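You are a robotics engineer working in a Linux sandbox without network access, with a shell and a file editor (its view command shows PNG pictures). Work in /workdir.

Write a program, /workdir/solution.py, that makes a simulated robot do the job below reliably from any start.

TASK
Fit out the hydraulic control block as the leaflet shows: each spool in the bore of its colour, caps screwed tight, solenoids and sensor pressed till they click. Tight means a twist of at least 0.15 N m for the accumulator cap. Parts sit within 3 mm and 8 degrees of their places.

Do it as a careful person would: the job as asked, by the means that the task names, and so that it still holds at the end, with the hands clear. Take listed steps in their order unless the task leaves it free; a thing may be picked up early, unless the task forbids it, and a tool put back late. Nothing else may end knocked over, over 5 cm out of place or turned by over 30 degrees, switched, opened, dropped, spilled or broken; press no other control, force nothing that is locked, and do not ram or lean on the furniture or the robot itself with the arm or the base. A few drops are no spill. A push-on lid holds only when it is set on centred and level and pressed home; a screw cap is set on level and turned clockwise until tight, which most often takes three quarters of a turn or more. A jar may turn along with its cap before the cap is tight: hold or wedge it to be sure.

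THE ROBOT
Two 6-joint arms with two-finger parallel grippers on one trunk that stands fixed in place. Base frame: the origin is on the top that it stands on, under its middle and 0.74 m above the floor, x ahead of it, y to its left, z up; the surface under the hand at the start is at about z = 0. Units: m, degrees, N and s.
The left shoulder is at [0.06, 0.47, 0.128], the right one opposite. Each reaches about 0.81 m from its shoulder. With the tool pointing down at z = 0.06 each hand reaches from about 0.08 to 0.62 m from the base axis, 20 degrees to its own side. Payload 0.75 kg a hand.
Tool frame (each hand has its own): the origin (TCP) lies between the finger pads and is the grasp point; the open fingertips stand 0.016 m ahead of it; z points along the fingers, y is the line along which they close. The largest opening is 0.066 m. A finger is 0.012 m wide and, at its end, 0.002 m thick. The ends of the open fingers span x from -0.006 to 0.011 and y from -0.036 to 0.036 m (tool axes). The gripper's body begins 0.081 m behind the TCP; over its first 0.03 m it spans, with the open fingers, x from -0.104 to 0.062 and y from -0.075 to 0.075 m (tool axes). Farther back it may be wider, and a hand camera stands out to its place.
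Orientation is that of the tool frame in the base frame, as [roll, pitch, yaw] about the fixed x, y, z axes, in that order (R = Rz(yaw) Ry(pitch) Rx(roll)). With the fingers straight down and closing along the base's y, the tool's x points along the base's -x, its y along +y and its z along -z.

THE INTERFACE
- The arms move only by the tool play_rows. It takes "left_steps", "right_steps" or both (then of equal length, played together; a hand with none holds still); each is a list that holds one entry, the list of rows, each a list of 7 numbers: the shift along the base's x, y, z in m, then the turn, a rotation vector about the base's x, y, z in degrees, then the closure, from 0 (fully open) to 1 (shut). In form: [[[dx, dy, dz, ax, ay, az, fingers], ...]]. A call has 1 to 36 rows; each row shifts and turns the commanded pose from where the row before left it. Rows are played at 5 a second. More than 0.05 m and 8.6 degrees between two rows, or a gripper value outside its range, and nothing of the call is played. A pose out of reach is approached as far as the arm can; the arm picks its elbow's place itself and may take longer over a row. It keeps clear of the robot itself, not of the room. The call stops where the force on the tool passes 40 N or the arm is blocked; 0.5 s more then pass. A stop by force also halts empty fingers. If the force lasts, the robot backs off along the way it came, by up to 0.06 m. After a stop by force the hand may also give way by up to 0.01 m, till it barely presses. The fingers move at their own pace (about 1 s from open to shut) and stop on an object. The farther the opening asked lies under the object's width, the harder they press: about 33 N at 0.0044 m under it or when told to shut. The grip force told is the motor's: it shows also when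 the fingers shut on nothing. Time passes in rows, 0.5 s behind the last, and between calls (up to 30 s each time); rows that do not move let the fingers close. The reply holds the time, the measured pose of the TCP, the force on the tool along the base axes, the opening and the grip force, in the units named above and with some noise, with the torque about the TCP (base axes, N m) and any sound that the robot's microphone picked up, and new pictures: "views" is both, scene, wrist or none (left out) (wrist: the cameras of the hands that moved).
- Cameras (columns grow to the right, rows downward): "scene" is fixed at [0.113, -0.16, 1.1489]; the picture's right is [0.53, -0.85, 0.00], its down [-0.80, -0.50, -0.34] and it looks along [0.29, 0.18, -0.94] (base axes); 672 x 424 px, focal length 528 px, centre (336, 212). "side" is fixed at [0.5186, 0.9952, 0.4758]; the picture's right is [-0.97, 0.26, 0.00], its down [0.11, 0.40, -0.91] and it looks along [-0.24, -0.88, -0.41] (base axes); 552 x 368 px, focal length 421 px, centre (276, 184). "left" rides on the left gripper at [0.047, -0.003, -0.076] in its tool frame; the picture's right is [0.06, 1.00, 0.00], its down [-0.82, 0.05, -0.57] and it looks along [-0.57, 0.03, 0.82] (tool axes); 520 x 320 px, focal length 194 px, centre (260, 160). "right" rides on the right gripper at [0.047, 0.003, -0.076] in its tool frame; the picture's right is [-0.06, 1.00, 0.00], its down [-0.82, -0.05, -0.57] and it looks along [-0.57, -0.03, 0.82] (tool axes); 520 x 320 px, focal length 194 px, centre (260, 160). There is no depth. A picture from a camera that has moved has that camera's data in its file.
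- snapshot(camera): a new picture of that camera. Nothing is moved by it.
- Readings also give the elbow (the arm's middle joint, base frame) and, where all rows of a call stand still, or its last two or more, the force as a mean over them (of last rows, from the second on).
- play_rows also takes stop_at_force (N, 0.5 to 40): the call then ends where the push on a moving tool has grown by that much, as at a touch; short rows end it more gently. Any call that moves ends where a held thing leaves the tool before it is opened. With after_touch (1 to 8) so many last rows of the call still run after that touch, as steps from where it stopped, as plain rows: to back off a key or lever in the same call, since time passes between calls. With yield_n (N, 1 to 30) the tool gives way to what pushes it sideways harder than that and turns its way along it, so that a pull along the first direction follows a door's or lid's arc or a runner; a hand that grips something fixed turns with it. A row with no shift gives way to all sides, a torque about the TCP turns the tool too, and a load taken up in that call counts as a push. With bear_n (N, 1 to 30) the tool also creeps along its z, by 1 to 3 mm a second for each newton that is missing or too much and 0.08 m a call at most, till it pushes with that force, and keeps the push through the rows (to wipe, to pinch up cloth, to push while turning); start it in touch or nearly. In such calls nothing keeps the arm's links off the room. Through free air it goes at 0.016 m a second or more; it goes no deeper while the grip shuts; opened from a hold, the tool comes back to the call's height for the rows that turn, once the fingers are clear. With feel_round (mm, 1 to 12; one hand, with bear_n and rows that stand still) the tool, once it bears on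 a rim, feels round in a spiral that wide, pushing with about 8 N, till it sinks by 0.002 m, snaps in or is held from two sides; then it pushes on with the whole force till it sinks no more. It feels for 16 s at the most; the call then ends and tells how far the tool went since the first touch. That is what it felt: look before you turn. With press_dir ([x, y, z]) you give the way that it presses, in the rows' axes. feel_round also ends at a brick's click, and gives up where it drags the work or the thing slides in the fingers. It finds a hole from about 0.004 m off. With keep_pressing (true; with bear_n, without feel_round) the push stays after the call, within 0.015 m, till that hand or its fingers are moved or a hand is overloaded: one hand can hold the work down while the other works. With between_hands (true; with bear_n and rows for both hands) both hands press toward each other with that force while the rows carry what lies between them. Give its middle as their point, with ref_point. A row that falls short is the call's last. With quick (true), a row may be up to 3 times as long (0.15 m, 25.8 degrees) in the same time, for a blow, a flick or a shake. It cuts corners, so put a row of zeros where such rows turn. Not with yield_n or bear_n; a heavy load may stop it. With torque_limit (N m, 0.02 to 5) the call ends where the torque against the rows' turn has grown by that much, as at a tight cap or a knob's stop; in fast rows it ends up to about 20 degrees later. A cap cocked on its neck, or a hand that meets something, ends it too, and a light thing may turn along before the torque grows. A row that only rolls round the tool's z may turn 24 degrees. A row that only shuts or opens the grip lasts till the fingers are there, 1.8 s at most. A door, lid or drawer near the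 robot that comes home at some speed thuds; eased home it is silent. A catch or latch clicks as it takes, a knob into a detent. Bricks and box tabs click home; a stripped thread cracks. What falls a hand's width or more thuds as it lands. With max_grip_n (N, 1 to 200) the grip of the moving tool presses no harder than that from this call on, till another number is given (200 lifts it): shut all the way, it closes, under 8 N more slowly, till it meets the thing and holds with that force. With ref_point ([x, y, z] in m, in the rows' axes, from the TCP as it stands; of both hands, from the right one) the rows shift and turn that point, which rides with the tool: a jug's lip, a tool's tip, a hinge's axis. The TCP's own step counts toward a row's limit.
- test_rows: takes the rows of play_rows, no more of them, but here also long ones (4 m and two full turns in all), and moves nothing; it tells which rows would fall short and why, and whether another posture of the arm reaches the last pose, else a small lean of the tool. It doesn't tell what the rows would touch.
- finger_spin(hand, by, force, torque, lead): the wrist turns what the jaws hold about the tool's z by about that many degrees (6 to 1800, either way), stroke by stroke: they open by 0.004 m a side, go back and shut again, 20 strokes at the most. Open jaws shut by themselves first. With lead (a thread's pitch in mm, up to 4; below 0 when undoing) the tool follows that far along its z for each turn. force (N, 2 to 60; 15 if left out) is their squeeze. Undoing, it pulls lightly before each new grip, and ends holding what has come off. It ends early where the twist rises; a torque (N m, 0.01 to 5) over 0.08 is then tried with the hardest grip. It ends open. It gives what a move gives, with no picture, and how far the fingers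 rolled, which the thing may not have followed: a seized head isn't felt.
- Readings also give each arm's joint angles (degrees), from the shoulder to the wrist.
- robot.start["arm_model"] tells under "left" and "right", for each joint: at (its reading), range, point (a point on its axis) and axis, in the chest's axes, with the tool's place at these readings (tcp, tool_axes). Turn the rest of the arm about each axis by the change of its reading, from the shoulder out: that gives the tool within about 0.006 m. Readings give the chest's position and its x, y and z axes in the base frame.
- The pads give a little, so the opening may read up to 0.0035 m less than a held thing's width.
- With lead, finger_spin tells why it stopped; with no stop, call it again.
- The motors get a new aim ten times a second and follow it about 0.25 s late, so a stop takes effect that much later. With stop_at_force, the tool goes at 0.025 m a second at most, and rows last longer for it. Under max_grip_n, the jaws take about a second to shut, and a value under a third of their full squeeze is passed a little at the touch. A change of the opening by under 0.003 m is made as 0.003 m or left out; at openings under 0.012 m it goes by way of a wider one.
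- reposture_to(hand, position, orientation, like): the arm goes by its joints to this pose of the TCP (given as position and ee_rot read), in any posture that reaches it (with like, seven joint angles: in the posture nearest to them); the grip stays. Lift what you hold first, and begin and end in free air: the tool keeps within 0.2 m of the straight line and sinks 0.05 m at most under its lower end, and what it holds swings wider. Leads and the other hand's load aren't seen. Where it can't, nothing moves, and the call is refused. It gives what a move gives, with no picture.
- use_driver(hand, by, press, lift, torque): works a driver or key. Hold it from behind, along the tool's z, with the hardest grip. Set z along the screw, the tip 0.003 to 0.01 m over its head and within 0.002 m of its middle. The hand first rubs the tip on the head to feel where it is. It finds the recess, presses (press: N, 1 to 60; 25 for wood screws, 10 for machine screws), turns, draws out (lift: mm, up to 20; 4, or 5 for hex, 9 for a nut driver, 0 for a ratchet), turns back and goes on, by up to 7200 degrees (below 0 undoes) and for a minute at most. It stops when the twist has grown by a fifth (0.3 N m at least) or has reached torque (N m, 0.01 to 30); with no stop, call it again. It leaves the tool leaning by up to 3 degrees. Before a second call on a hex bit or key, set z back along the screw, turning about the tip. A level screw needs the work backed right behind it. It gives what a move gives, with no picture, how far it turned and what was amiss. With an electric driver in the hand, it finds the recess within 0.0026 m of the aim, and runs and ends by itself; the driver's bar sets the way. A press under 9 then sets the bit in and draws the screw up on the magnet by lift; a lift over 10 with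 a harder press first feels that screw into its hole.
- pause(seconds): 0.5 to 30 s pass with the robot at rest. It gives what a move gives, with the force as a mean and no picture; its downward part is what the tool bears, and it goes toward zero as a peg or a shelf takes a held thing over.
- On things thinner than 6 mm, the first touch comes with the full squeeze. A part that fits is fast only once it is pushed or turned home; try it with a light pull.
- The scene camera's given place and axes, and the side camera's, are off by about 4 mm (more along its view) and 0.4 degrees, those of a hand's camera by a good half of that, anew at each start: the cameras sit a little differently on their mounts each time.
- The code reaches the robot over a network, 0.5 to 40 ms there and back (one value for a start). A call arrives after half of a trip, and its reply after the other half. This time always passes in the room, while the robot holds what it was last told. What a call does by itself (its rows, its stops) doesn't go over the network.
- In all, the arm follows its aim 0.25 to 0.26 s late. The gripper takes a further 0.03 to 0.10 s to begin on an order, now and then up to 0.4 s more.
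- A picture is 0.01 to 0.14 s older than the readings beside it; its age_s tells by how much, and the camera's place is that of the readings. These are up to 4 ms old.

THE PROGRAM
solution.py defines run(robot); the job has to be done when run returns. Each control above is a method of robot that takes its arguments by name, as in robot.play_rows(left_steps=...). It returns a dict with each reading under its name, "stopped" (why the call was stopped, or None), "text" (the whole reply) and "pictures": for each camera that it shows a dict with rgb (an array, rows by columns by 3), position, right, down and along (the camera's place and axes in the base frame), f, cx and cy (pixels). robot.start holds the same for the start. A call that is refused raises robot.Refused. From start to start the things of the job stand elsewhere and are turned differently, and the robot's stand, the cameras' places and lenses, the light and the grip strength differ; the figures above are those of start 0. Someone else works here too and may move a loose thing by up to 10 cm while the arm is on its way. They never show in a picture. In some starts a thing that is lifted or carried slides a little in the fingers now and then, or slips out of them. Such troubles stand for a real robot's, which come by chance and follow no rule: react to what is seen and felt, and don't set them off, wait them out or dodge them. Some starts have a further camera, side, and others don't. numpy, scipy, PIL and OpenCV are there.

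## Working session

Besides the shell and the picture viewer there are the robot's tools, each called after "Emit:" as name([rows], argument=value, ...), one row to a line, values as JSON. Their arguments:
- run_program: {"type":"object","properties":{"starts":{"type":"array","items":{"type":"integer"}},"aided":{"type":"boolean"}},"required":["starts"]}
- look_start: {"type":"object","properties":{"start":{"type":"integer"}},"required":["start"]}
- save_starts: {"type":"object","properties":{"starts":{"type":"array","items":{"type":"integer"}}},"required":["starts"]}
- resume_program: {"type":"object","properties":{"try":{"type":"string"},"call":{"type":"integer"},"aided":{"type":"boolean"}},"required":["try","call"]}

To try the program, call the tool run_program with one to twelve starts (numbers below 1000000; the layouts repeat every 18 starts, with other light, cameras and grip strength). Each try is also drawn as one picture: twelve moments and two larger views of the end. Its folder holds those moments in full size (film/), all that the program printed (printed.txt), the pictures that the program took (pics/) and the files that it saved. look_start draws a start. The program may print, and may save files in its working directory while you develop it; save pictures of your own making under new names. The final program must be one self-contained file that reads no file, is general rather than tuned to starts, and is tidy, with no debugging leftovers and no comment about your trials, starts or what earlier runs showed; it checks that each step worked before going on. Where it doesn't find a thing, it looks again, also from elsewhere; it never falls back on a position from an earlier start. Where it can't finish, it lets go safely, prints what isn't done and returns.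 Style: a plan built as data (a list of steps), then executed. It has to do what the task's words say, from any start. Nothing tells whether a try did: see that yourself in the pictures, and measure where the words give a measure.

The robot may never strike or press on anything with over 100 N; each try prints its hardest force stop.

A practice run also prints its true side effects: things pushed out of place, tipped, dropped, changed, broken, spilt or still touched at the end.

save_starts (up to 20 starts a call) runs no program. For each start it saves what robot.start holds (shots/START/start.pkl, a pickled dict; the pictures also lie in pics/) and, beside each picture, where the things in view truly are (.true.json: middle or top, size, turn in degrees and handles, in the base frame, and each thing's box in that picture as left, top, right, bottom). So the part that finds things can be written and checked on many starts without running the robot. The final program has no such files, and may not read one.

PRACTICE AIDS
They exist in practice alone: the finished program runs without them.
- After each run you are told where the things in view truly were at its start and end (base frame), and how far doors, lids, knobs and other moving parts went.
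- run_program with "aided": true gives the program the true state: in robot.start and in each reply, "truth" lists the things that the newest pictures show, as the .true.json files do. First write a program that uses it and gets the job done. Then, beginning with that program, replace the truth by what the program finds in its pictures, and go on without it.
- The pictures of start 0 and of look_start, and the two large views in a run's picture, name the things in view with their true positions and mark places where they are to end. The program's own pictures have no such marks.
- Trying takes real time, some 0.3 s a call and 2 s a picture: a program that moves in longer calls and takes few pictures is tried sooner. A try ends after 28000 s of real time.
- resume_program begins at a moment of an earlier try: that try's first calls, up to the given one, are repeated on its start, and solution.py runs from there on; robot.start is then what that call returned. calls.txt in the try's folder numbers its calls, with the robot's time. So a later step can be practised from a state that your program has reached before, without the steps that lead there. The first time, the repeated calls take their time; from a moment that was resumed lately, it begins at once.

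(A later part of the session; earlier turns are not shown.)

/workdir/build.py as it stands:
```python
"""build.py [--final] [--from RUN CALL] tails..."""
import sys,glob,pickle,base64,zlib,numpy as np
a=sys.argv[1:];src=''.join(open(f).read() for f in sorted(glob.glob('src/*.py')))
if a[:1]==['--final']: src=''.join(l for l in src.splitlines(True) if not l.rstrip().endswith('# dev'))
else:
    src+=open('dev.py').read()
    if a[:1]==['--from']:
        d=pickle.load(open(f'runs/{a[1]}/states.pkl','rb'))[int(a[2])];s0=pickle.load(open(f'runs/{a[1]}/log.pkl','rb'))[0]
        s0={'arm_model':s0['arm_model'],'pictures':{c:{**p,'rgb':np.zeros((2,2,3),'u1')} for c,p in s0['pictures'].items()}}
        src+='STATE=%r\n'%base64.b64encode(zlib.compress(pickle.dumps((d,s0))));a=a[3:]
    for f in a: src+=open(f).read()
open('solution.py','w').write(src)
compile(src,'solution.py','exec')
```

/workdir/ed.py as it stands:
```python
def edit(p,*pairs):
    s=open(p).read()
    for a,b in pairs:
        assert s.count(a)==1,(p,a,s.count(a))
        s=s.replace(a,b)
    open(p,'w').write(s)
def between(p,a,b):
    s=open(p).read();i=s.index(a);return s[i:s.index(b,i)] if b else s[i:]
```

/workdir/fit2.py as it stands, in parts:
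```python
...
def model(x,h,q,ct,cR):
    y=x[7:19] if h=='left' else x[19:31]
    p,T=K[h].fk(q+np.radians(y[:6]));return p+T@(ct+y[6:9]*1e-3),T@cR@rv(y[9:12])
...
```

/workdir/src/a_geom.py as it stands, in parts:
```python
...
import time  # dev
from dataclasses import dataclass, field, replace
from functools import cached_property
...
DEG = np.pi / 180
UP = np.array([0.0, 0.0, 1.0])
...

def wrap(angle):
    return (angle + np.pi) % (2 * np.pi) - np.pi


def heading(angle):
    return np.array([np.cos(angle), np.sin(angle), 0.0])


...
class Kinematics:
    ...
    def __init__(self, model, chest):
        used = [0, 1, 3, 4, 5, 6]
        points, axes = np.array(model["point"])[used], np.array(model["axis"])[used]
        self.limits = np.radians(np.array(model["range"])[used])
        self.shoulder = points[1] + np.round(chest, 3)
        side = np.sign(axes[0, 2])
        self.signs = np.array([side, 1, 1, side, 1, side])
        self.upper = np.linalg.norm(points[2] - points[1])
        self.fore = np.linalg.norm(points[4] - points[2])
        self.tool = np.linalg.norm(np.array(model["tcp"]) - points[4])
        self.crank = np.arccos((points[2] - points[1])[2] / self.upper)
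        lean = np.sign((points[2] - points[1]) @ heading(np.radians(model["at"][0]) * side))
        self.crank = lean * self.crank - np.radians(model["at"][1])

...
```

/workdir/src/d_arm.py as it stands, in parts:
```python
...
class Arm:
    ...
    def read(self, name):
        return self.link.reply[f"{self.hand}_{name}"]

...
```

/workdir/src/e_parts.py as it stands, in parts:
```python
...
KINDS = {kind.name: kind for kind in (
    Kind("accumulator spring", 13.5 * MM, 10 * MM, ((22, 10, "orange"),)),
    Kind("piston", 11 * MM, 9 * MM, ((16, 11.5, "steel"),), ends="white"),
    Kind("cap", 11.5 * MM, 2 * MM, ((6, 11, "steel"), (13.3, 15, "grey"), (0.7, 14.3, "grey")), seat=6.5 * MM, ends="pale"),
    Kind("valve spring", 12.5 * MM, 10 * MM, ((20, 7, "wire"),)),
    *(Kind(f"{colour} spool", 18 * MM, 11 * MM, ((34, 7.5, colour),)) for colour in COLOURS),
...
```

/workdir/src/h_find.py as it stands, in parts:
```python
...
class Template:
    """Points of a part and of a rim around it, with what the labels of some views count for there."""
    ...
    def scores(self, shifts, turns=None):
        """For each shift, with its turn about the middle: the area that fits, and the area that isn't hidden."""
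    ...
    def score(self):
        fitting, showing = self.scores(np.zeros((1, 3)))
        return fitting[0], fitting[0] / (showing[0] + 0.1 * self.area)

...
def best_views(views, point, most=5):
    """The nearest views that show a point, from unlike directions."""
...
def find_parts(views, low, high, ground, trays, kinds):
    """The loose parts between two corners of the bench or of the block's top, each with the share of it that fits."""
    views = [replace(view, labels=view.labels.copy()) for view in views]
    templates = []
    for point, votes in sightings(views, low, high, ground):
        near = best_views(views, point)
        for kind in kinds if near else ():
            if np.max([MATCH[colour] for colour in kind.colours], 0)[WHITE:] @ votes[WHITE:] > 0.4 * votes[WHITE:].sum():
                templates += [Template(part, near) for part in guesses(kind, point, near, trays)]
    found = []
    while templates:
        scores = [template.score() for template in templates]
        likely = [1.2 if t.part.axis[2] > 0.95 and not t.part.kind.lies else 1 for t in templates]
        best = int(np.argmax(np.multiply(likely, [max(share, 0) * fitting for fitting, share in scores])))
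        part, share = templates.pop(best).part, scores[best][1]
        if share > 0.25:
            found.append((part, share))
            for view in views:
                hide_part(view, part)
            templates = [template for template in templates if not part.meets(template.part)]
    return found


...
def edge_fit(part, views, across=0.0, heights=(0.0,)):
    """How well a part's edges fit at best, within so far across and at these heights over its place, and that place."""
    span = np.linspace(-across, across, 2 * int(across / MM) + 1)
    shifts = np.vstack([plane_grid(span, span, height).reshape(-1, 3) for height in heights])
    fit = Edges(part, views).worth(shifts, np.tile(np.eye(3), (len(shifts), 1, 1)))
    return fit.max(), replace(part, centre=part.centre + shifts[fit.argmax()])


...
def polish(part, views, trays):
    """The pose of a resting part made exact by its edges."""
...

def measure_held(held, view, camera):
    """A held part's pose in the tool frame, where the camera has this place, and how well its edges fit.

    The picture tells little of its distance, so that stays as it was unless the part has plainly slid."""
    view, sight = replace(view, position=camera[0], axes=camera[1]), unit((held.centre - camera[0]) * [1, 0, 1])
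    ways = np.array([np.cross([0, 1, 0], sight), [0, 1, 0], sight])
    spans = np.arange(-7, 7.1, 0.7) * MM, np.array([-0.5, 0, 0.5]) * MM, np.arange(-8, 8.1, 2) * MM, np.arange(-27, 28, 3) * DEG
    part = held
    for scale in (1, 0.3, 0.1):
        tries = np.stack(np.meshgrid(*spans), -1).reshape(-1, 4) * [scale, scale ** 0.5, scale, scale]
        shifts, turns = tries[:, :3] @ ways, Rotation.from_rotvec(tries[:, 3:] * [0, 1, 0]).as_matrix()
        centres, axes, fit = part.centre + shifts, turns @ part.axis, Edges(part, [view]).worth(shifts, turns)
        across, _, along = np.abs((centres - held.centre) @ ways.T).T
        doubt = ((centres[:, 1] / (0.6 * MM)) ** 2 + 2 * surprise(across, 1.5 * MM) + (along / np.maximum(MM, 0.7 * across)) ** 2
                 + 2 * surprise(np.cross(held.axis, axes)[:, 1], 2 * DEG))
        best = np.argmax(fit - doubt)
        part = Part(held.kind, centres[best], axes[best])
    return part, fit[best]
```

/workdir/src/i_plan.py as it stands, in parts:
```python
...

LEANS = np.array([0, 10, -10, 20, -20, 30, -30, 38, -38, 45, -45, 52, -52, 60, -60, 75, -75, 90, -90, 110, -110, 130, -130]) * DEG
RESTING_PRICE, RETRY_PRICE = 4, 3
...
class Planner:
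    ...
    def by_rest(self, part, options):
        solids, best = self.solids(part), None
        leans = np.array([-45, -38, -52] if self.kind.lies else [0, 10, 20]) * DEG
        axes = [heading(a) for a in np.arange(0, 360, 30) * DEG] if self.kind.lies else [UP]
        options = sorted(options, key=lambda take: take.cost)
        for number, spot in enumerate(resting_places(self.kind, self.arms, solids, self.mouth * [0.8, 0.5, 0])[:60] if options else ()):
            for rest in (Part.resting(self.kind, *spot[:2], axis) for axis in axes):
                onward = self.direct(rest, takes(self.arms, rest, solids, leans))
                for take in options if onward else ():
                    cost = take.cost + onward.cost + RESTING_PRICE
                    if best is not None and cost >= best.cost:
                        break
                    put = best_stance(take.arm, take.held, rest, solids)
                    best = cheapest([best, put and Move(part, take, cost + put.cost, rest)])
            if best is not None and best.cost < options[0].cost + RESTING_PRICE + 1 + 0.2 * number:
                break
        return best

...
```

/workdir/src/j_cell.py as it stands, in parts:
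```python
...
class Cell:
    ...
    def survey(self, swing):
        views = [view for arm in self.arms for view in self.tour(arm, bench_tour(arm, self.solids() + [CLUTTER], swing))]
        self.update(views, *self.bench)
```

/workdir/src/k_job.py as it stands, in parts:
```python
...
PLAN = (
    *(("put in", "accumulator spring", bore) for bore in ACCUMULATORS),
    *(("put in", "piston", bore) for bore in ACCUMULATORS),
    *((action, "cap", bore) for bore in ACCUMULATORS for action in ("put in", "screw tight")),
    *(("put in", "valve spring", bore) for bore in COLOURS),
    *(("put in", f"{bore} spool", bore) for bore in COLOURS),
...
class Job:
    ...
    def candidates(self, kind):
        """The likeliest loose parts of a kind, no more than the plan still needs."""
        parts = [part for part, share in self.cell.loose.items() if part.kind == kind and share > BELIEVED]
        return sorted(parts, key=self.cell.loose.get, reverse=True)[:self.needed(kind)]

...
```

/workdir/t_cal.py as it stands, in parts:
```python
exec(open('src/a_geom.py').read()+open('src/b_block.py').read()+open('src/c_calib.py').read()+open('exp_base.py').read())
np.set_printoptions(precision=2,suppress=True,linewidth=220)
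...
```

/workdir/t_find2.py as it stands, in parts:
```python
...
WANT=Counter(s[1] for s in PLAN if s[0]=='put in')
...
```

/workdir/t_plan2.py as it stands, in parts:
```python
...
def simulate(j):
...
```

View /workdir/v/a.png

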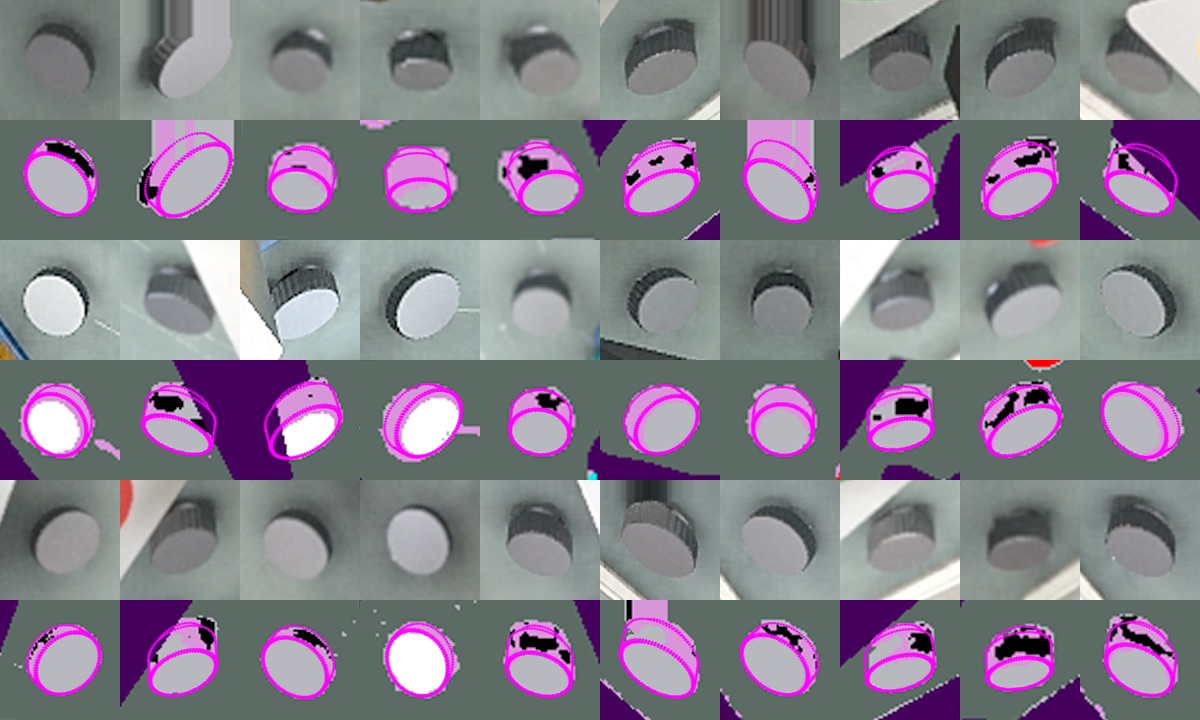

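```bash
cd /workdir && cat > t1.py <<'E'
from ed import *
edit('src/h_find.py',
('''        part, share = templates.pop(best).part, scores[best][1]
        if share > 0.25:
            found.append((part, share))
''','''        part, share = templates.pop(best).part, scores[best][1]
        if share > 0.25:
            part = which_way(part, best_views(views, part.centre), trays)
            found.append((part, share))
'''),
('''def measure_held(''','''def which_way(part, views, trays):
    """The part as it is or, where its colours can't tell and its edges speak for that, turned end for end."""
    ways = part, replace(part, axis=-part.axis)
    if part.kind.reversible or not views or Template(ways[1], views).score()[0] < 0.8 * Template(part, views).score()[0]:
        return part
    return max((polish(way, views, trays) for way in ways), key=lambda way: edge_fit(way, views)[0] + 2 * way.axis[2])


def measure_held('''))
edit('src/i_plan.py',
('''        leans = np.array([-45, -38, -52] if self.kind.lies else [0, 10, 20]) * DEG
        axes = [heading(a) for a in np.arange(0, 360, 30) * DEG] if self.kind.lies else [UP]
''','''        lying = self.kind.lies or part.axis[2] < -0.7
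        leans = np.array([-45, -38, -52] if lying else [0, 10, 20]) * DEG
        axes = [heading(a) for a in np.arange(0, 360, 30) * DEG] if lying else [UP]
'''))
edit('src/a_geom.py',('dataclass, field, replace','dataclass, replace'),('''def wrap(angle):
    return (angle + np.pi) % (2 * np.pi) - np.pi


''',''),('''        self.limits = np.radians(np.array(model["range"])[used])
''',''))
E
python3 t1.py; grep -n "wrap(\|\.limits" *.py src/*.py | cut -c1-80 | head; cat > t1.py <<'E'
exec(open('t_plan2.py').read().split("for s in sys.argv")[0])
for s in sys.argv[1:]:
    r,j,V=survey(f'022_start{s}');F=find_parts(V,*j.cell.bench,0,j.cell.trays,KINDS.values())
    print(s,[(p.kind.name,(p.centre*1e3).round(),p.axis[2].round(1),round(sh,2)) for p,sh in F if p.kind.name in('cap','strainer')],dict(WANT-Counter(p.kind.name for p,_ in F)))
    j.cell.loose=dict(F)
    for p in j.candidates(KINDS['cap']): p.axis=-p.axis
    j.steps=[s for s in PLAN if s[1]=='cap'];simulate(j)
E
time ./par.sh t1.py "0 1 2 3" "4 5 6 7"
```

```text
solution.py:42:def wrap(angle):
solution.py:61:        self.limits = np.radians(np.array(model["range"])[used])
t1.py:27:edit('src/a_geom.py',('dataclass, field, replace','dataclass, replace')
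t1.py:31:''',''),('''        self.limits = np.radians(np.array(model["range"])[u
0 [('strainer', array([ 469., -399.,   18.]), np.float64(1.0), np.float64(0.72)), ('cap', array([ 521., -221.,    9.]), np.float64(1.0), np.float64(0.68)), ('cap', array([513.,  16.,   9.]), np.float64(1.0), np.float64(0.69)), ('strainer', array([577., -79.,   9.]), np.float64(-0.0), np.float64(0.26))] {}
   cap:r-130/13(7s)>l-52/2d2 cap:NONE[array([0.51, 0.02])] asks 0
1 [('cap', array([ 281., -104.,   10.]), np.float64(1.0), np.float64(0.64)), ('cap', array([ 507., -121.,   10.]), np.float64(1.0), np.float64(0.68)), ('strainer', array([ 519., -255.,   18.]), np.float64(1.0), np.float64(0.66))] {}
   cap:r-130/12(10s)>l-52/2d2 cap:NONE[array([ 0.28, -0.1 ])] asks 0
2 [('cap', array([ 123., -344.,   10.]), np.float64(1.0), np.float64(0.83)), ('cap', array([ 460., -281.,    9.]), np.float64(1.0), np.float64(0.65)), ('strainer', array([ 412., -205.,   18.]), np.float64(1.0), np.float64(0.7)), ('cap', array([ 562., -501.,   10.]), np.float64(1.0), np.float64(0.58))] {}
   cap:r-130/14(14s)>l-45/4d2 cap:NONE[array([ 0.12, -0.34])] asks 0
3 [('cap', array([207., -28.,   9.]), np.float64(1.0), np.float64(0.73)), ('cap', array([226.,  57.,  10.]), np.float64(1.0), np.float64(0.7)), ('strainer', array([507., 189.,  18.]), np.float64(1.0), np.float64(0.72)), ('strainer', array([593.,  66.,  10.]), np.float64(0.0), np.float64(0.38))] {}
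   cap:l-130/11(9s)>l-52/3d2 cap:r-130/13(10s)>l-60/3d2 asks 0
4 [('cap', array([447.,  17.,   9.]), np.float64(1.0), np.float64(0.77)), ('strainer', array([ 180., -176.,   18.]), np.float64(1.0), np.float64(0.66)), ('cap', array([ 373., -188.,   10.]), np.float64(1.0), np.float64(0.63)), ('cap', array([ 566., -488.,   10.]), np.float64(1.0), np.float64(0.64)), ('strainer', array([522., 119.,  10.]), np.float64(-0.0), np.float64(0.27))] {}
   cap:l-130/14(8s)>l-52/3d2 cap:NONE[array([ 0.57, -0.49])] asks 0
5 [('cap', array([114., -26.,  10.]), np.float64(1.0), np.float64(0.77)), ('cap', array([ 502., -286.,    9.]), np.float64(1.0), np.float64(0.64)), ('strainer', array([ 442., -236.,   19.]), np.float64(1.0), np.float64(0.66))] {}
   cap:r-130/11(7s)>l-52/3d2 cap:r-130/12(7s)>r-52/3d2 asks 0
6 [('cap', array([ 242., -155.,   10.]), np.float64(1.0), np.float64(0.64)), ('strainer', array([ 557., -317.,   18.]), np.float64(1.0), np.float64(0.68)), ('cap', array([ 156., -318.,   10.]), np.float64(1.0), np.float64(0.61)), ('strainer', array([610., -13.,   9.]), np.float64(-0.0), np.float64(0.35)), ('strainer', array([613.,  72.,  10.]), np.float64(-0.0), np.float64(0.34)), ('strainer', array([614., 146.,  10.]), np.float64(-0.0), np.float64(0.3))] {}
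   cap:r-130/12(7s)>l-45/3d2 cap:r-130/11>r-38/2d2 asks 3
7 [('cap', array([334., 162.,   9.]), np.float64(1.0), np.float64(0.75)), ('cap', array([366.,  89.,   9.]), np.float64(1.0), np.float64(0.71)), ('strainer', array([77., 11., 18.]), np.float64(1.0), np.float64(0.64)), ('strainer', array([432., 229.,  10.]), np.float64(0.0), np.float64(0.33)), ('strainer', array([418.,  53.,  10.]), np.float64(-0.0), np.float64(0.28)), ('strainer', array([423., 103.,  10.]), np.float64(0.0), np.float64(0.33)), ('strainer', array([425., 156.,  19.]), np.float64(1.0), np.float64(0.26))] {}
   cap:l-130/15(17s)>l-60/2d2 cap:l-130/15(16s)>l-60/3d2 asks 0
real	3m25.154s
user	6m20.701s
sys	0m2.017s
```

```bash
cd /workdir && sed -i 's/110, -110, 130, -130\]) \* DEG/110, -110, 130, -130, 145, -145]) * DEG/' src/i_plan.py && python3 - <<'E'
from ed import *
edit('src/i_plan.py',('LEANS = np.array([0, 10, -10, 20, -20, 30, -30, 38, -38, 45, -45, 52, -52, 60, -60, 75, -75, 90, -90, 110, -110, 130, -130, 145, -145]) * DEG',
'LEANS = np.r_[0, np.outer([10, 20, 30, 38, 45, 52, 60, 75, 90, 110, 130, 145], [1, -1]).ravel()] * DEG'))
E
python3 lint.py; python3 build.py
```

```text
unused global _
unused member Fix points
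2112 lines, longest 136
```

Emit:
run_program(starts=[0,2,8,9,10,11,12,13,14,15,16,17], aided=true)

```text
start 0: the program ran to its end; ended at 2810 s after 1277 calls; force stops 1, the hardest at 40 N; side effects: none; picture: runs/024_start0/film.png
truly, at the start (base frame, m): valve spring middle [0.432, 0.517, 0.01], turned 69.0 degrees; red spool middle [0.507, 0.418, 0.017], turned -40.0 degrees; valve spring middle [0.618, 0.271, 0.01], turned -29.0 degrees; green spool middle [0.274, 0.301, 0.017], turned 58.0 degrees; valve spring middle [0.192, 0.188, 0.01], turned -171.0 degrees; blue spool middle [0.356, 0.541, 0.017], turned 148.0 degrees; valve spring middle [0.271, 0.145, 0.01], turned 42.0 degrees; gold spool middle [0.252, 0.025, 0.017], turned -82.0 degrees; accumulator spring middle [0.303, 0.184, 0.011], turned 165.0 degrees; accumulator piston middle [0.14, 0.287, 0.008], turned 96.0 degrees; accumulator spring middle [0.549, 0.456, 0.011], turned 24.0 degrees; accumulator piston middle [0.253, 0.512, 0.008], turned -50.0 degrees; oil strainer middle [0.469, -0.399, 0.018], turned 177.0 degrees; shift solenoid middle [0.186, 0.069, 0.014], turned 36.0 degrees; shift solenoid middle [0.148, -0.062, 0.014], turned 132.0 degrees; shift solenoid middle [0.48, -0.139, 0.014], turned -106.0 degrees
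truly, at the end (base frame, m): valve spring middle [0.407, 0.126, 0.023], turned 48.0 degrees; red spool middle [0.407, 0.125, 0.05], turned -39.0 degrees; valve spring middle [0.407, -0.024, 0.023], turned -47.0 degrees; green spool middle [0.406, 0.075, 0.05], turned 80.0 degrees; valve spring middle [0.406, 0.075, 0.023], turned -138.0 degrees; blue spool middle [0.407, 0.025, 0.05], turned -174.0 degrees; valve spring middle [0.406, 0.025, 0.023], turned 112.0 degrees; gold spool middle [0.407, -0.025, 0.05], turned -14.0 degrees; accumulator spring middle [0.352, -0.025, 0.041], turned -85.0 degrees; accumulator piston middle [0.353, 0.125, 0.06], turned 97.0 degrees; accumulator spring middle [0.354, 0.125, 0.041], turned -24.0 degrees; accumulator piston middle [0.352, -0.025, 0.06], turned -8.0 degrees; oil strainer middle [0.353, 0.075, 0.072], turned -13.0 degrees; shift solenoid middle [0.406, 0.125, 0.095], turned -50.0 degrees; shift solenoid middle [0.406, 0.025, 0.095], turned -116.0 degrees; shift solenoid middle [0.406, -0.025, 0.095], turned 164.0 degrees
EXC

start 2: the program ran to its end; ended at 2832 s after 1312 calls; force stops 0; side effects: none; picture: runs/024_start2/film.png
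truly, at the start (base frame, m): valve spring middle [0.474, 0.115, 0.01], turned 150.0 degrees; red spool middle [0.43, -0.018, 0.017], turned -68.0 degrees; valve spring middle [0.076, 0.236, 0.01], turned 123.0 degrees; green spool middle [0.475, 0.052, 0.017], turned 11.0 degrees; valve spring middle [0.211, -0.036, 0.01], turned 35.0 degrees; blue spool middle [0.229, -0.093, 0.017], turned 138.0 degrees; gold spool middle [0.215, 0.089, 0.017], turned 48.0 degrees; accumulator spring middle [0.461, 0.172, 0.011], turned 99.0 degrees; accumulator piston middle [0.146, -0.014, 0.008], turned -143.0 degrees; accumulator spring middle [0.119, 0.08, 0.011], turned 29.0 degrees; accumulator piston middle [0.344, 0.1, 0.008], turned -158.0 degrees; oil strainer middle [0.413, -0.204, 0.018], turned 137.0 degrees; shift solenoid middle [0.58, -0.22, 0.014], turned -13.0 degrees; shift solenoid middle [0.452, -0.394, 0.014], turned 62.0 degrees; shift solenoid middle [0.356, -0.47, 0.014], turned -108.0 degrees; shift solenoid middle [0.17, -0.193, 0.014], turned -63.0 degrees
truly, at the end (base frame, m): valve spring middle [0.357, -0.125, 0.023], turned 20.0 degrees; red spool middle [0.357, 0.025, 0.05], turned -129.0 degrees; valve spring middle [0.356, -0.075, 0.023], turned -70.0 degrees; green spool middle [0.357, -0.025, 0.05], turned -13.0 degrees; valve spring middle [0.356, -0.025, 0.023], turned 76.0 degrees; blue spool middle [0.356, -0.075, 0.05], turned 129.0 degrees; valve spring middle [0.356, 0.026, 0.023], turned -74.0 degrees; gold spool middle [0.357, -0.125, 0.05], turned 132.0 degrees; accumulator spring middle [0.303, 0.025, 0.041], turned 71.0 degrees; accumulator piston middle [0.303, -0.126, 0.06], turned -38.0 degrees; accumulator spring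 middle [0.302, -0.126, 0.041], turned 170.0 degrees; accumulator piston middle [0.302, 0.025, 0.06], turned -129.0 degrees; oil strainer middle [0.303, -0.025, 0.072], turned 180.0 degrees; shift solenoid middle [0.357, -0.075, 0.095], turned -10.0 degrees; shift solenoid middle [0.357, 0.025, 0.095], turned 166.0 degrees; shift solenoid middle [0.357, -0.125, 0.095], turned -64.0 degrees
EXC

start 8: the program ran to its end; ended at 2707 s after 1251 calls; force stops 0; side effects: none; picture: runs/024_start8/film.png
truly, at the start (base frame, m): valve spring middle [0.357, 0.34, 0.01], turned -83.0 degrees; red spool middle [0.231, -0.138, 0.017], turned 28.0 degrees; valve spring middle [0.424, 0.332, 0.01], turned 23.0 degrees; green spool middle [0.487, 0.054, 0.017], turned -138.0 degrees; valve spring middle [0.117, 0.078, 0.01], turned 15.0 degrees; blue spool middle [0.375, 0.385, 0.017], turned -84.0 degrees; valve spring middle [0.529, -0.028, 0.01], turned 40.0 degrees; gold spool middle [0.532, 0.033, 0.017], turned -166.0 degrees; accumulator spring middle [0.527, 0.2, 0.011], turned 59.0 degrees; accumulator piston middle [0.264, -0.032, 0.008], turned 11.0 degrees; accumulator spring middle [0.094, 0.129, 0.011], turned 120.0 degrees; accumulator piston middle [0.481, 0.011, 0.008], turned 16.0 degrees; oil strainer middle [0.213, 0.066, 0.018], turned -61.0 degrees; shift solenoid middle [0.348, -0.523, 0.014], turned 146.0 degrees; shift solenoid middle [0.301, -0.241, 0.014], turned -36.0 degrees; shift solenoid middle [0.256, -0.415, 0.014], turned -94.0 degrees
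truly, at the end (base frame, m): red spool middle [0.406, -0.026, 0.05], turned -84.0 degrees; green spool middle [0.407, -0.075, 0.05], turned -174.0 degrees; valve spring middle [0.406, -0.075, 0.023], turned -10.0 degrees; blue spool middle [0.406, -0.125, 0.05], turned -89.0 degrees; valve spring middle [0.407, -0.025, 0.023], turned 86.0 degrees; gold spool middle [0.406, -0.175, 0.05], turned -77.0 degrees; accumulator spring middle [0.353, -0.026, 0.041], turned 85.0 degrees; accumulator piston middle [0.353, -0.025, 0.06], turned -89.0 degrees; accumulator spring middle [0.352, -0.176, 0.041], turned 153.0 degrees; accumulator piston middle [0.353, -0.175, 0.06], turned 14.0 degrees; oil strainer middle [0.353, -0.075, 0.072], turned -5.0 degrees; shift solenoid middle [0.406, -0.175, 0.095], turned -9.0 degrees; shift solenoid middle [0.406, -0.125, 0.095], turned -59.0 degrees; shift solenoid middle [0.406, -0.075, 0.095], turned -53.0 degrees; shift solenoid middle [0.406, -0.025, 0.095], turned -57.0 degrees; accumulator cap middle [0.352, -0.175, 0.079], turned 59.0 degrees
EXC

start 9: the program ran to its end; ended at 2760 s after 1359 calls; force stops 0; side effects: none; picture: runs/024_start9/film.png
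truly, at the start (base frame, m): valve spring middle [0.107, 0.34, 0.01], turned 31.0 degrees; red spool middle [0.446, 0.423, 0.017], turned 156.0 degrees; valve spring middle [0.465, 0.067, 0.01], turned -104.0 degrees; green spool middle [0.463, 0.196, 0.017], turned 81.0 degrees; valve spring middle [0.461, 0.028, 0.01], turned -97.0 degrees; blue spool middle [0.163, 0.038, 0.017], turned -142.0 degrees; valve spring middle [0.447, 0.159, 0.01], turned -100.0 degrees; gold spool middle [0.224, 0.059, 0.017], turned -55.0 degrees; accumulator spring middle [0.518, 0.353, 0.011], turned -142.0 degrees; accumulator piston middle [0.183, -0.026, 0.008], turned 27.0 degrees; accumulator spring middle [0.27, 0.441, 0.011], turned 164.0 degrees; accumulator piston middle [0.076, 0.158, 0.008], turned -172.0 degrees; oil strainer middle [0.262, -0.506, 0.018], turned -142.0 degrees; shift solenoid middle [0.193, -0.098, 0.014], turned -53.0 degrees; shift solenoid middle [0.466, -0.146, 0.014], turned 28.0 degrees; shift solenoid middle [0.211, -0.238, 0.018], turned -176.0 degrees
truly, at the end (base frame, m): valve spring middle [0.357, 0.025, 0.023], turned -20.0 degrees; red spool middle [0.357, 0.025, 0.05], turned 58.0 degrees; valve spring middle [0.357, -0.125, 0.023], turned 147.0 degrees; green spool middle [0.357, -0.025, 0.05], turned -24.0 degrees; valve spring middle [0.357, -0.025, 0.023], turned -47.0 degrees; blue spool middle [0.357, -0.076, 0.05], turned -67.0 degrees; valve spring middle [0.357, -0.075, 0.023], turned 104.0 degrees; accumulator spring middle [0.301, -0.125, 0.041], turned -128.0 degrees; accumulator piston middle [0.303, 0.025, 0.06], turned -47.0 degrees; accumulator spring middle [0.302, 0.024, 0.041], turned 108.0 degrees; accumulator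 piston middle [0.303, -0.125, 0.06], turned -113.0 degrees; oil strainer middle [0.303, -0.025, 0.072], turned -63.0 degrees; shift solenoid middle [0.357, -0.075, 0.095], turned -42.0 degrees; shift solenoid middle [0.357, -0.125, 0.095], turned -9.0 degrees; shift solenoid middle [0.357, 0.025, 0.095], turned -54.0 degrees; shift solenoid middle [0.357, -0.025, 0.095], turned -39.0 degrees
EXC

start 10: the program ran to its end; ended at 2829 s after 1304 calls; force stops 0; side effects: none; picture: runs/024_start10/film.png
truly, at the start (base frame, m): valve spring middle [0.377, 0.425, 0.01], turned 43.0 degrees; red spool middle [0.429, 0.608, 0.017], turned 105.0 degrees; valve spring middle [0.121, 0.587, 0.01], turned 86.0 degrees; green spool middle [0.242, 0.561, 0.017], turned -54.0 degrees; valve spring middle [0.326, 0.465, 0.016], turned 99.0 degrees; blue spool middle [0.177, 0.583, 0.017], turned -57.0 degrees; gold spool middle [0.26, 0.307, 0.017], turned -121.0 degrees; accumulator spring middle [0.415, 0.298, 0.011], turned 19.0 degrees; accumulator piston middle [0.406, 0.377, 0.008], turned -5.0 degrees; accumulator spring middle [0.387, 0.182, 0.011], turned -7.0 degrees; accumulator piston middle [0.173, 0.241, 0.008], turned -19.0 degrees; oil strainer middle [0.422, 0.032, 0.018], turned 99.0 degrees; shift solenoid middle [0.359, -0.286, 0.014], turned -96.0 degrees; shift solenoid middle [0.079, 0.082, 0.014], turned 119.0 degrees; shift solenoid middle [0.5, -0.073, 0.014], turned -70.0 degrees; shift solenoid middle [0.213, -0.3, 0.014], turned -18.0 degrees
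truly, at the end (base frame, m): valve spring middle [0.307, 0.176, 0.023], turned -32.0 degrees; red spool middle [0.307, 0.225, 0.05], turned 41.0 degrees; valve spring middle [0.306, 0.226, 0.023], turned -14.0 degrees; green spool middle [0.306, 0.175, 0.05], turned -161.0 degrees; blue spool middle [0.307, 0.126, 0.05], turned -148.0 degrees; gold spool middle [0.307, 0.076, 0.05], turned -73.0 degrees; accumulator spring middle [0.252, 0.077, 0.041], turned 39.0 degrees; accumulator piston middle [0.252, 0.076, 0.06], turned -4.0 degrees; accumulator spring middle [0.252, 0.227, 0.041], turned 12.0 degrees; accumulator piston middle [0.252, 0.226, 0.06], turned 35.0 degrees; oil strainer middle [0.252, 0.176, 0.072], turned -174.0 degrees; shift solenoid middle [0.306, 0.226, 0.095], turned -115.0 degrees; shift solenoid middle [0.306, 0.126, 0.095], turned -1.0 degrees; shift solenoid middle [0.306, 0.176, 0.095], turned 125.0 degrees; shift solenoid middle [0.306, 0.076, 0.095], turned 44.0 degrees; accumulator cap middle [0.252, 0.075, 0.079], turned -9.0 degrees
DONE

start 11: the program ran to its end; ended at 2807 s after 1442 calls; force stops 0; side effects: none; picture: runs/024_start11/film.png
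truly, at the start (base frame, m): valve spring middle [0.316, 0.494, 0.01], turned 71.0 degrees; red spool middle [0.223, 0.152, 0.017], turned -139.0 degrees; valve spring middle [0.506, 0.106, 0.01], turned -158.0 degrees; green spool middle [0.189, 0.22, 0.017], turned 128.0 degrees; valve spring middle [0.113, 0.286, 0.01], turned -179.0 degrees; blue spool middle [0.472, 0.23, 0.017], turned -175.0 degrees; valve spring middle [0.24, 0.453, 0.01], turned 162.0 degrees; gold spool middle [0.245, 0.038, 0.017], turned 48.0 degrees; accumulator spring middle [0.546, 0.246, 0.011], turned 155.0 degrees; accumulator piston middle [0.554, 0.326, 0.008], turned -29.0 degrees; accumulator spring middle [0.236, 0.1, 0.011], turned -52.0 degrees; accumulator piston middle [0.505, 0.369, 0.008], turned 131.0 degrees; oil strainer middle [0.565, -0.22, 0.018], turned -35.0 degrees; shift solenoid middle [0.195, 0.029, 0.014], turned 87.0 degrees; shift solenoid middle [0.11, -0.186, 0.014], turned 135.0 degrees; shift solenoid middle [0.582, -0.305, 0.014], turned -147.0 degrees
truly, at the end (base frame, m): valve spring middle [0.406, 0.025, 0.023], turned 112.0 degrees; red spool middle [0.407, 0.075, 0.05], turned -65.0 degrees; valve spring middle [0.406, -0.075, 0.023], turned -130.0 degrees; green spool middle [0.406, 0.026, 0.05], turned -121.0 degrees; valve spring middle [0.406, 0.074, 0.023], turned -119.0 degrees; blue spool middle [0.406, -0.025, 0.05], turned -55.0 degrees; valve spring middle [0.406, -0.025, 0.023], turned -119.0 degrees; gold spool middle [0.406, -0.074, 0.05], turned 2.0 degrees; accumulator spring middle [0.351, -0.075, 0.041], turned -26.0 degrees; accumulator piston middle [0.353, -0.075, 0.06], turned 128.0 degrees; accumulator spring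 middle [0.351, 0.075, 0.041], turned -42.0 degrees; accumulator piston middle [0.353, 0.075, 0.06], turned 96.0 degrees; oil strainer middle [0.353, 0.025, 0.072], turned -158.0 degrees; shift solenoid middle [0.406, 0.075, 0.095], turned 39.0 degrees; shift solenoid middle [0.406, -0.075, 0.095], turned -7.0 degrees; shift solenoid middle [0.406, 0.025, 0.095], turned -58.0 degrees
EXC

start 12: the program ran to its end; ended at 2863 s after 1333 calls; force stops 0; side effects: none; picture: runs/024_start12/film.png
truly, at the start (base frame, m): valve spring middle [0.081, 0.017, 0.01], turned -15.0 degrees; red spool middle [0.422, 0.147, 0.017], turned -62.0 degrees; valve spring middle [0.44, 0.39, 0.01], turned 97.0 degrees; green spool middle [0.467, 0.069, 0.017], turned 128.0 degrees; valve spring middle [0.431, 0.087, 0.01], turned 146.0 degrees; blue spool middle [0.247, -0.139, 0.017], turned 113.0 degrees; valve spring middle [0.215, 0.391, 0.01], turned 58.0 degrees; gold spool middle [0.471, 0.022, 0.017], turned 155.0 degrees; accumulator spring middle [0.48, 0.202, 0.011], turned 96.0 degrees; accumulator piston middle [0.124, 0.089, 0.008], turned 162.0 degrees; accumulator spring middle [0.439, -0.018, 0.011], turned 36.0 degrees; accumulator piston middle [0.477, 0.302, 0.008], turned 126.0 degrees; oil strainer middle [0.454, -0.068, 0.018], turned 143.0 degrees; shift solenoid middle [0.169, -0.076, 0.014], turned -65.0 degrees; shift solenoid middle [0.453, -0.172, 0.014], turned -92.0 degrees; shift solenoid middle [0.345, -0.468, 0.014], turned 14.0 degrees
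truly, at the end (base frame, m): valve spring middle [0.357, -0.125, 0.023], turned -27.0 degrees; red spool middle [0.357, 0.025, 0.05], turned -12.0 degrees; valve spring middle [0.358, 0.025, 0.023], turned 116.0 degrees; green spool middle [0.357, -0.025, 0.05], turned 82.0 degrees; valve spring middle [0.357, -0.075, 0.023], turned -108.0 degrees; blue spool middle [0.357, -0.075, 0.05], turned -4.0 degrees; gold spool middle [0.357, -0.125, 0.05], turned -69.0 degrees; accumulator spring middle [0.303, 0.027, 0.041], turned 108.0 degrees; accumulator piston middle [0.303, -0.125, 0.06], turned -95.0 degrees; accumulator spring middle [0.302, -0.126, 0.041], turned 149.0 degrees; accumulator piston middle [0.303, 0.025, 0.06], turned 86.0 degrees; oil strainer middle [0.303, -0.025, 0.072], turned -111.0 degrees; shift solenoid middle [0.357, -0.025, 0.095], turned -30.0 degrees; shift solenoid middle [0.357, 0.025, 0.095], turned -50.0 degrees; shift solenoid middle [0.357, -0.125, 0.095], turned -44.0 degrees; shift solenoid middle [0.357, -0.075, 0.095], turned 1.0 degrees
EXC

start 13: the program ran to its end; ended at 2864 s after 1373 calls; force stops 0; side effects: none; picture: runs/024_start13/film.png
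truly, at the start (base frame, m): valve spring middle [0.126, 0.193, 0.01], turned 110.0 degrees; red spool middle [0.189, 0.187, 0.017], turned -136.0 degrees; valve spring middle [0.513, 0.357, 0.01], turned -154.0 degrees; green spool middle [0.218, 0.27, 0.017], turned 7.0 degrees; valve spring middle [0.278, 0.21, 0.01], turned -92.0 degrees; blue spool middle [0.184, 0.42, 0.017], turned -20.0 degrees; valve spring middle [0.267, 0.254, 0.01], turned 25.0 degrees; gold spool middle [0.223, 0.439, 0.017], turned -117.0 degrees; accumulator spring middle [0.502, 0.292, 0.011], turned -160.0 degrees; accumulator piston middle [0.492, 0.226, 0.008], turned 163.0 degrees; accumulator spring middle [0.268, 0.149, 0.011], turned 177.0 degrees; accumulator piston middle [0.303, 0.56, 0.008], turned -14.0 degrees; oil strainer middle [0.53, -0.33, 0.018], turned -164.0 degrees; shift solenoid middle [0.507, 0.168, 0.014], turned 0.0 degrees; shift solenoid middle [0.567, -0.145, 0.014], turned -5.0 degrees; shift solenoid middle [0.216, 0.023, 0.014], turned 175.0 degrees
truly, at the end (base frame, m): valve spring middle [0.407, 0.175, 0.023], turned 118.0 degrees; red spool middle [0.407, 0.175, 0.05], turned -102.0 degrees; green spool middle [0.407, 0.125, 0.05], turned -8.0 degrees; valve spring middle [0.406, 0.075, 0.023], turned -121.0 degrees; blue spool middle [0.407, 0.075, 0.05], turned -139.0 degrees; valve spring middle [0.406, 0.025, 0.023], turned -114.0 degrees; gold spool middle [0.406, 0.025, 0.05], turned 109.0 degrees; accumulator spring middle [0.351, 0.175, 0.041], turned -150.0 degrees; accumulator spring middle [0.353, 0.025, 0.041], turned 141.0 degrees; accumulator piston middle [0.352, 0.025, 0.06], turned -35.0 degrees; oil strainer middle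 [0.353, 0.125, 0.072], turned -124.0 degrees; shift solenoid middle [0.407, 0.175, 0.095], turned -67.0 degrees; shift solenoid middle [0.407, 0.075, 0.095], turned -163.0 degrees; shift solenoid middle [0.407, 0.125, 0.095], turned -153.0 degrees; shift solenoid middle [0.406, 0.025, 0.095], turned -62.0 degrees; accumulator cap middle [0.353, 0.175, 0.079], turned 72.0 degrees
EXC

start 14: the program ran to its end; ended at 2759 s after 1396 calls; force stops 0; side effects: none; picture: runs/024_start14/film.png
truly, at the start (base frame, m): valve spring middle [0.176, 0.348, 0.01], turned -143.0 degrees; red spool middle [0.154, 0.088, 0.017], turned 39.0 degrees; valve spring middle [0.508, 0.226, 0.01], turned -30.0 degrees; green spool middle [0.208, 0.138, 0.017], turned -159.0 degrees; valve spring middle [0.192, -0.037, 0.01], turned 171.0 degrees; blue spool middle [0.467, 0.154, 0.017], turned -90.0 degrees; valve spring middle [0.36, 0.401, 0.01], turned 45.0 degrees; gold spool middle [0.108, 0.246, 0.017], turned 112.0 degrees; accumulator spring middle [0.499, 0.047, 0.011], turned 60.0 degrees; accumulator piston middle [0.08, 0.076, 0.008], turned 108.0 degrees; accumulator spring middle [0.46, 0.211, 0.011], turned -31.0 degrees; accumulator piston middle [0.465, -0.002, 0.008], turned 118.0 degrees; oil strainer middle [0.443, -0.153, 0.018], turned -95.0 degrees; shift solenoid middle [0.229, -0.102, 0.014], turned 45.0 degrees; shift solenoid middle [0.336, -0.201, 0.014], turned 156.0 degrees; shift solenoid middle [0.301, -0.486, 0.014], turned -158.0 degrees
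truly, at the end (base frame, m): valve spring middle [0.357, -0.075, 0.023], turned -18.0 degrees; red spool middle [0.356, 0.025, 0.05], turned 64.0 degrees; green spool middle [0.356, -0.025, 0.05], turned -114.0 degrees; valve spring middle [0.357, -0.026, 0.023], turned -120.0 degrees; gold spool middle [0.356, -0.125, 0.05], turned 106.0 degrees; accumulator piston middle [0.303, -0.125, 0.06], turned -131.0 degrees; accumulator spring middle [0.302, 0.024, 0.041], turned -62.0 degrees; oil strainer middle [0.443, -0.153, 0.018], turned -95.0 degrees; shift solenoid middle [0.356, -0.075, 0.095], turned -10.0 degrees; shift solenoid middle [0.336, -0.201, 0.014], turned 156.0 degrees; shift solenoid middle [0.356, 0.025, 0.095], turned -30.0 degrees; shift solenoid middle [0.356, -0.025, 0.095], turned 3.0 degrees; accumulator cap middle [0.302, -0.125, 0.079], turned 51.0 degrees; accumulator cap middle [0.302, 0.025, 0.079], turned -89.0 degrees; temperature sensor middle [0.136, -0.091, 0.009], turned -177.0 degrees
EXC

start 15: the program ran to its end; ended at 2750 s after 1251 calls; force stops 0; side effects: none; picture: runs/024_start15/film.png
truly, at the start (base frame, m): valve spring middle [0.477, 0.231, 0.01], turned 107.0 degrees; red spool middle [0.115, 0.224, 0.017], turned -7.0 degrees; valve spring middle [0.087, 0.077, 0.01], turned 174.0 degrees; green spool middle [0.183, 0.072, 0.017], turned -52.0 degrees; valve spring middle [0.176, 0.002, 0.01], turned 153.0 degrees; blue spool middle [0.188, 0.208, 0.017], turned 57.0 degrees; valve spring middle [0.447, 0.04, 0.01], turned 121.0 degrees; gold spool middle [0.415, 0.155, 0.017], turned -73.0 degrees; accumulator spring middle [0.509, -0.081, 0.011], turned 4.0 degrees;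 accumulator piston middle [0.474, 0.316, 0.008], turned -85.0 degrees; accumulator spring middle [0.143, 0.173, 0.011], turned 90.0 degrees; accumulator piston middle [0.495, 0.035, 0.008], turned 32.0 degrees; oil strainer middle [0.44, -0.153, 0.018], turned -172.0 degrees; shift solenoid middle [0.437, -0.392, 0.014], turned 30.0 degrees; shift solenoid middle [0.523, -0.209, 0.014], turned -77.0 degrees; shift solenoid middle [0.492, -0.034, 0.014], turned -173.0 degrees
truly, at the end (base frame, m): valve spring middle [0.357, 0.026, 0.023], turned 151.0 degrees; red spool middle [0.357, 0.025, 0.05], turned 63.0 degrees; valve spring middle [0.357, -0.125, 0.023], turned -123.0 degrees; green spool middle [0.357, -0.025, 0.05], turned 57.0 degrees; valve spring middle [0.357, -0.025, 0.023], turned -170.0 degrees; blue spool middle [0.357, -0.075, 0.05], turned -150.0 degrees; valve spring middle [0.357, -0.075, 0.023], turned 179.0 degrees; gold spool middle [0.357, -0.125, 0.05], turned 164.0 degrees; accumulator piston middle [0.303, 0.025, 0.06], turned -77.0 degrees; accumulator spring middle [0.302, 0.026, 0.041], turned 68.0 degrees; oil strainer middle [0.303, -0.025, 0.072], turned -155.0 degrees; shift solenoid middle [0.357, -0.025, 0.095], turned -30.0 degrees; shift solenoid middle [0.356, 0.025, 0.095], turned -51.0 degrees; shift solenoid middle [0.357, -0.125, 0.095], turned -55.0 degrees; shift solenoid middle [0.357, -0.075, 0.095], turned -38.0 degrees; accumulator cap middle [0.303, -0.125, 0.079], turned -106.0 degrees
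EXC

start 16: the program ran to its end; ended at 2746 s after 1347 calls; force stops 0; side effects: none; picture: runs/024_start16/film.png
truly, at the start (base frame, m): valve spring middle [0.511, 0.148, 0.01], turned 74.0 degrees; red spool middle [0.538, -0.034, 0.017], turned 64.0 degrees; valve spring middle [0.174, 0.088, 0.01], turned -146.0 degrees; green spool middle [0.205, 0.051, 0.017], turned 9.0 degrees; valve spring middle [0.108, 0.02, 0.01], turned -70.0 degrees; blue spool middle [0.499, -0.167, 0.017], turned -144.0 degrees; valve spring middle [0.485, -0.095, 0.01], turned 100.0 degrees; gold spool middle [0.502, -0.007, 0.017], turned 104.0 degrees; accumulator spring middle [0.339, 0.395, 0.011], turned 23.0 degrees; accumulator piston middle [0.204, -0.025, 0.008], turned -2.0 degrees; accumulator spring middle [0.185, -0.086, 0.011], turned -34.0 degrees; accumulator piston middle [0.533, 0.05, 0.008], turned -11.0 degrees; oil strainer middle [0.259, -0.226, 0.018], turned 26.0 degrees; shift solenoid middle [0.479, -0.473, 0.017], turned 21.0 degrees; shift solenoid middle [0.441, -0.539, 0.014], turned -58.0 degrees; shift solenoid middle [0.187, -0.339, 0.014], turned -50.0 degrees
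truly, at the end (base frame, m): valve spring middle [0.408, -0.176, 0.023], turned -25.0 degrees; red spool middle [0.407, -0.026, 0.05], turned -32.0 degrees; valve spring middle [0.406, -0.075, 0.023], turned -8.0 degrees; green spool middle [0.407, -0.076, 0.05], turned -19.0 degrees; valve spring middle [0.407, -0.125, 0.023], turned 30.0 degrees; blue spool middle [0.407, -0.125, 0.05], turned -146.0 degrees; valve spring middle [0.406, -0.025, 0.023], turned 86.0 degrees; gold spool middle [0.406, -0.175, 0.05], turned -104.0 degrees; accumulator spring middle [0.352, -0.176, 0.041], turned -67.0 degrees; accumulator piston middle [0.352, -0.025, 0.06], turned -55.0 degrees; accumulator spring middle [0.352, -0.027, 0.041], turned -85.0 degrees; accumulator piston middle [0.353, -0.176, 0.06], turned -61.0 degrees; oil strainer middle [0.353, -0.076, 0.072], turned 33.0 degrees; shift solenoid middle [0.407, -0.175, 0.095], turned -53.0 degrees; shift solenoid middle [0.407, -0.025, 0.095], turned 150.0 degrees; shift solenoid middle [0.407, -0.125, 0.095], turned -63.0 degrees
EXC

start 17: the program ran to its end; ended at 2882 s after 1251 calls; force stops 1, the hardest at 47 N; side effects: none; picture: runs/024_start17/film.png
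truly, at the start (base frame, m): valve spring middle [0.284, 0.133, 0.01], turned 65.0 degrees; red spool middle [0.244, -0.017, 0.017], turned 66.0 degrees; valve spring middle [0.405, 0.513, 0.01], turned -121.0 degrees; green spool middle [0.372, 0.137, 0.017], turned -32.0 degrees; valve spring middle [0.549, -0.005, 0.01], turned -167.0 degrees; blue spool middle [0.555, 0.065, 0.017], turned -152.0 degrees; valve spring middle [0.51, 0.066, 0.01], turned 135.0 degrees; gold spool middle [0.171, 0.232, 0.017], turned 31.0 degrees; accumulator spring middle [0.22, 0.203, 0.011], turned -168.0 degrees; accumulator piston middle [0.18, 0.277, 0.008], turned -136.0 degrees; accumulator spring middle [0.494, 0.227, 0.011], turned 10.0 degrees; accumulator piston middle [0.56, 0.228, 0.008], turned 3.0 degrees; oil strainer middle [0.225, -0.184, 0.018], turned 121.0 degrees; shift solenoid middle [0.488, -0.267, 0.014], turned -162.0 degrees; shift solenoid middle [0.473, -0.359, 0.014], turned -14.0 degrees; shift solenoid middle [0.533, -0.193, 0.014], turned 166.0 degrees
truly, at the end (base frame, m): red spool middle [0.407, 0.076, 0.05], turned 50.0 degrees; valve spring middle [0.408, -0.025, 0.023], turned 94.0 degrees; blue spool middle [0.408, -0.024, 0.05], turned -79.0 degrees; valve spring middle [0.408, -0.074, 0.023], turned 172.0 degrees; gold spool middle [0.407, -0.074, 0.05], turned -92.0 degrees; accumulator spring middle [0.352, 0.075, 0.041], turned -170.0 degrees; accumulator piston middle [0.353, 0.075, 0.06], turned -124.0 degrees; accumulator spring middle [0.352, -0.075, 0.041], turned 116.0 degrees; accumulator piston middle [0.353, -0.074, 0.06], turned -102.0 degrees; oil strainer middle [0.353, 0.025, 0.072], turned -91.0 degrees; shift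 solenoid middle [0.407, 0.076, 0.095], turned -107.0 degrees; shift solenoid middle [0.407, -0.024, 0.095], turned -178.0 degrees; shift solenoid middle [0.407, 0.026, 0.095], turned 170.0 degrees; shift solenoid middle [0.407, -0.074, 0.095], turned -73.0 degrees; accumulator cap middle [0.353, 0.075, 0.079], turned 10.0 degrees; accumulator cap middle [0.353, -0.075, 0.079], turned 70.0 degrees
EXC
```

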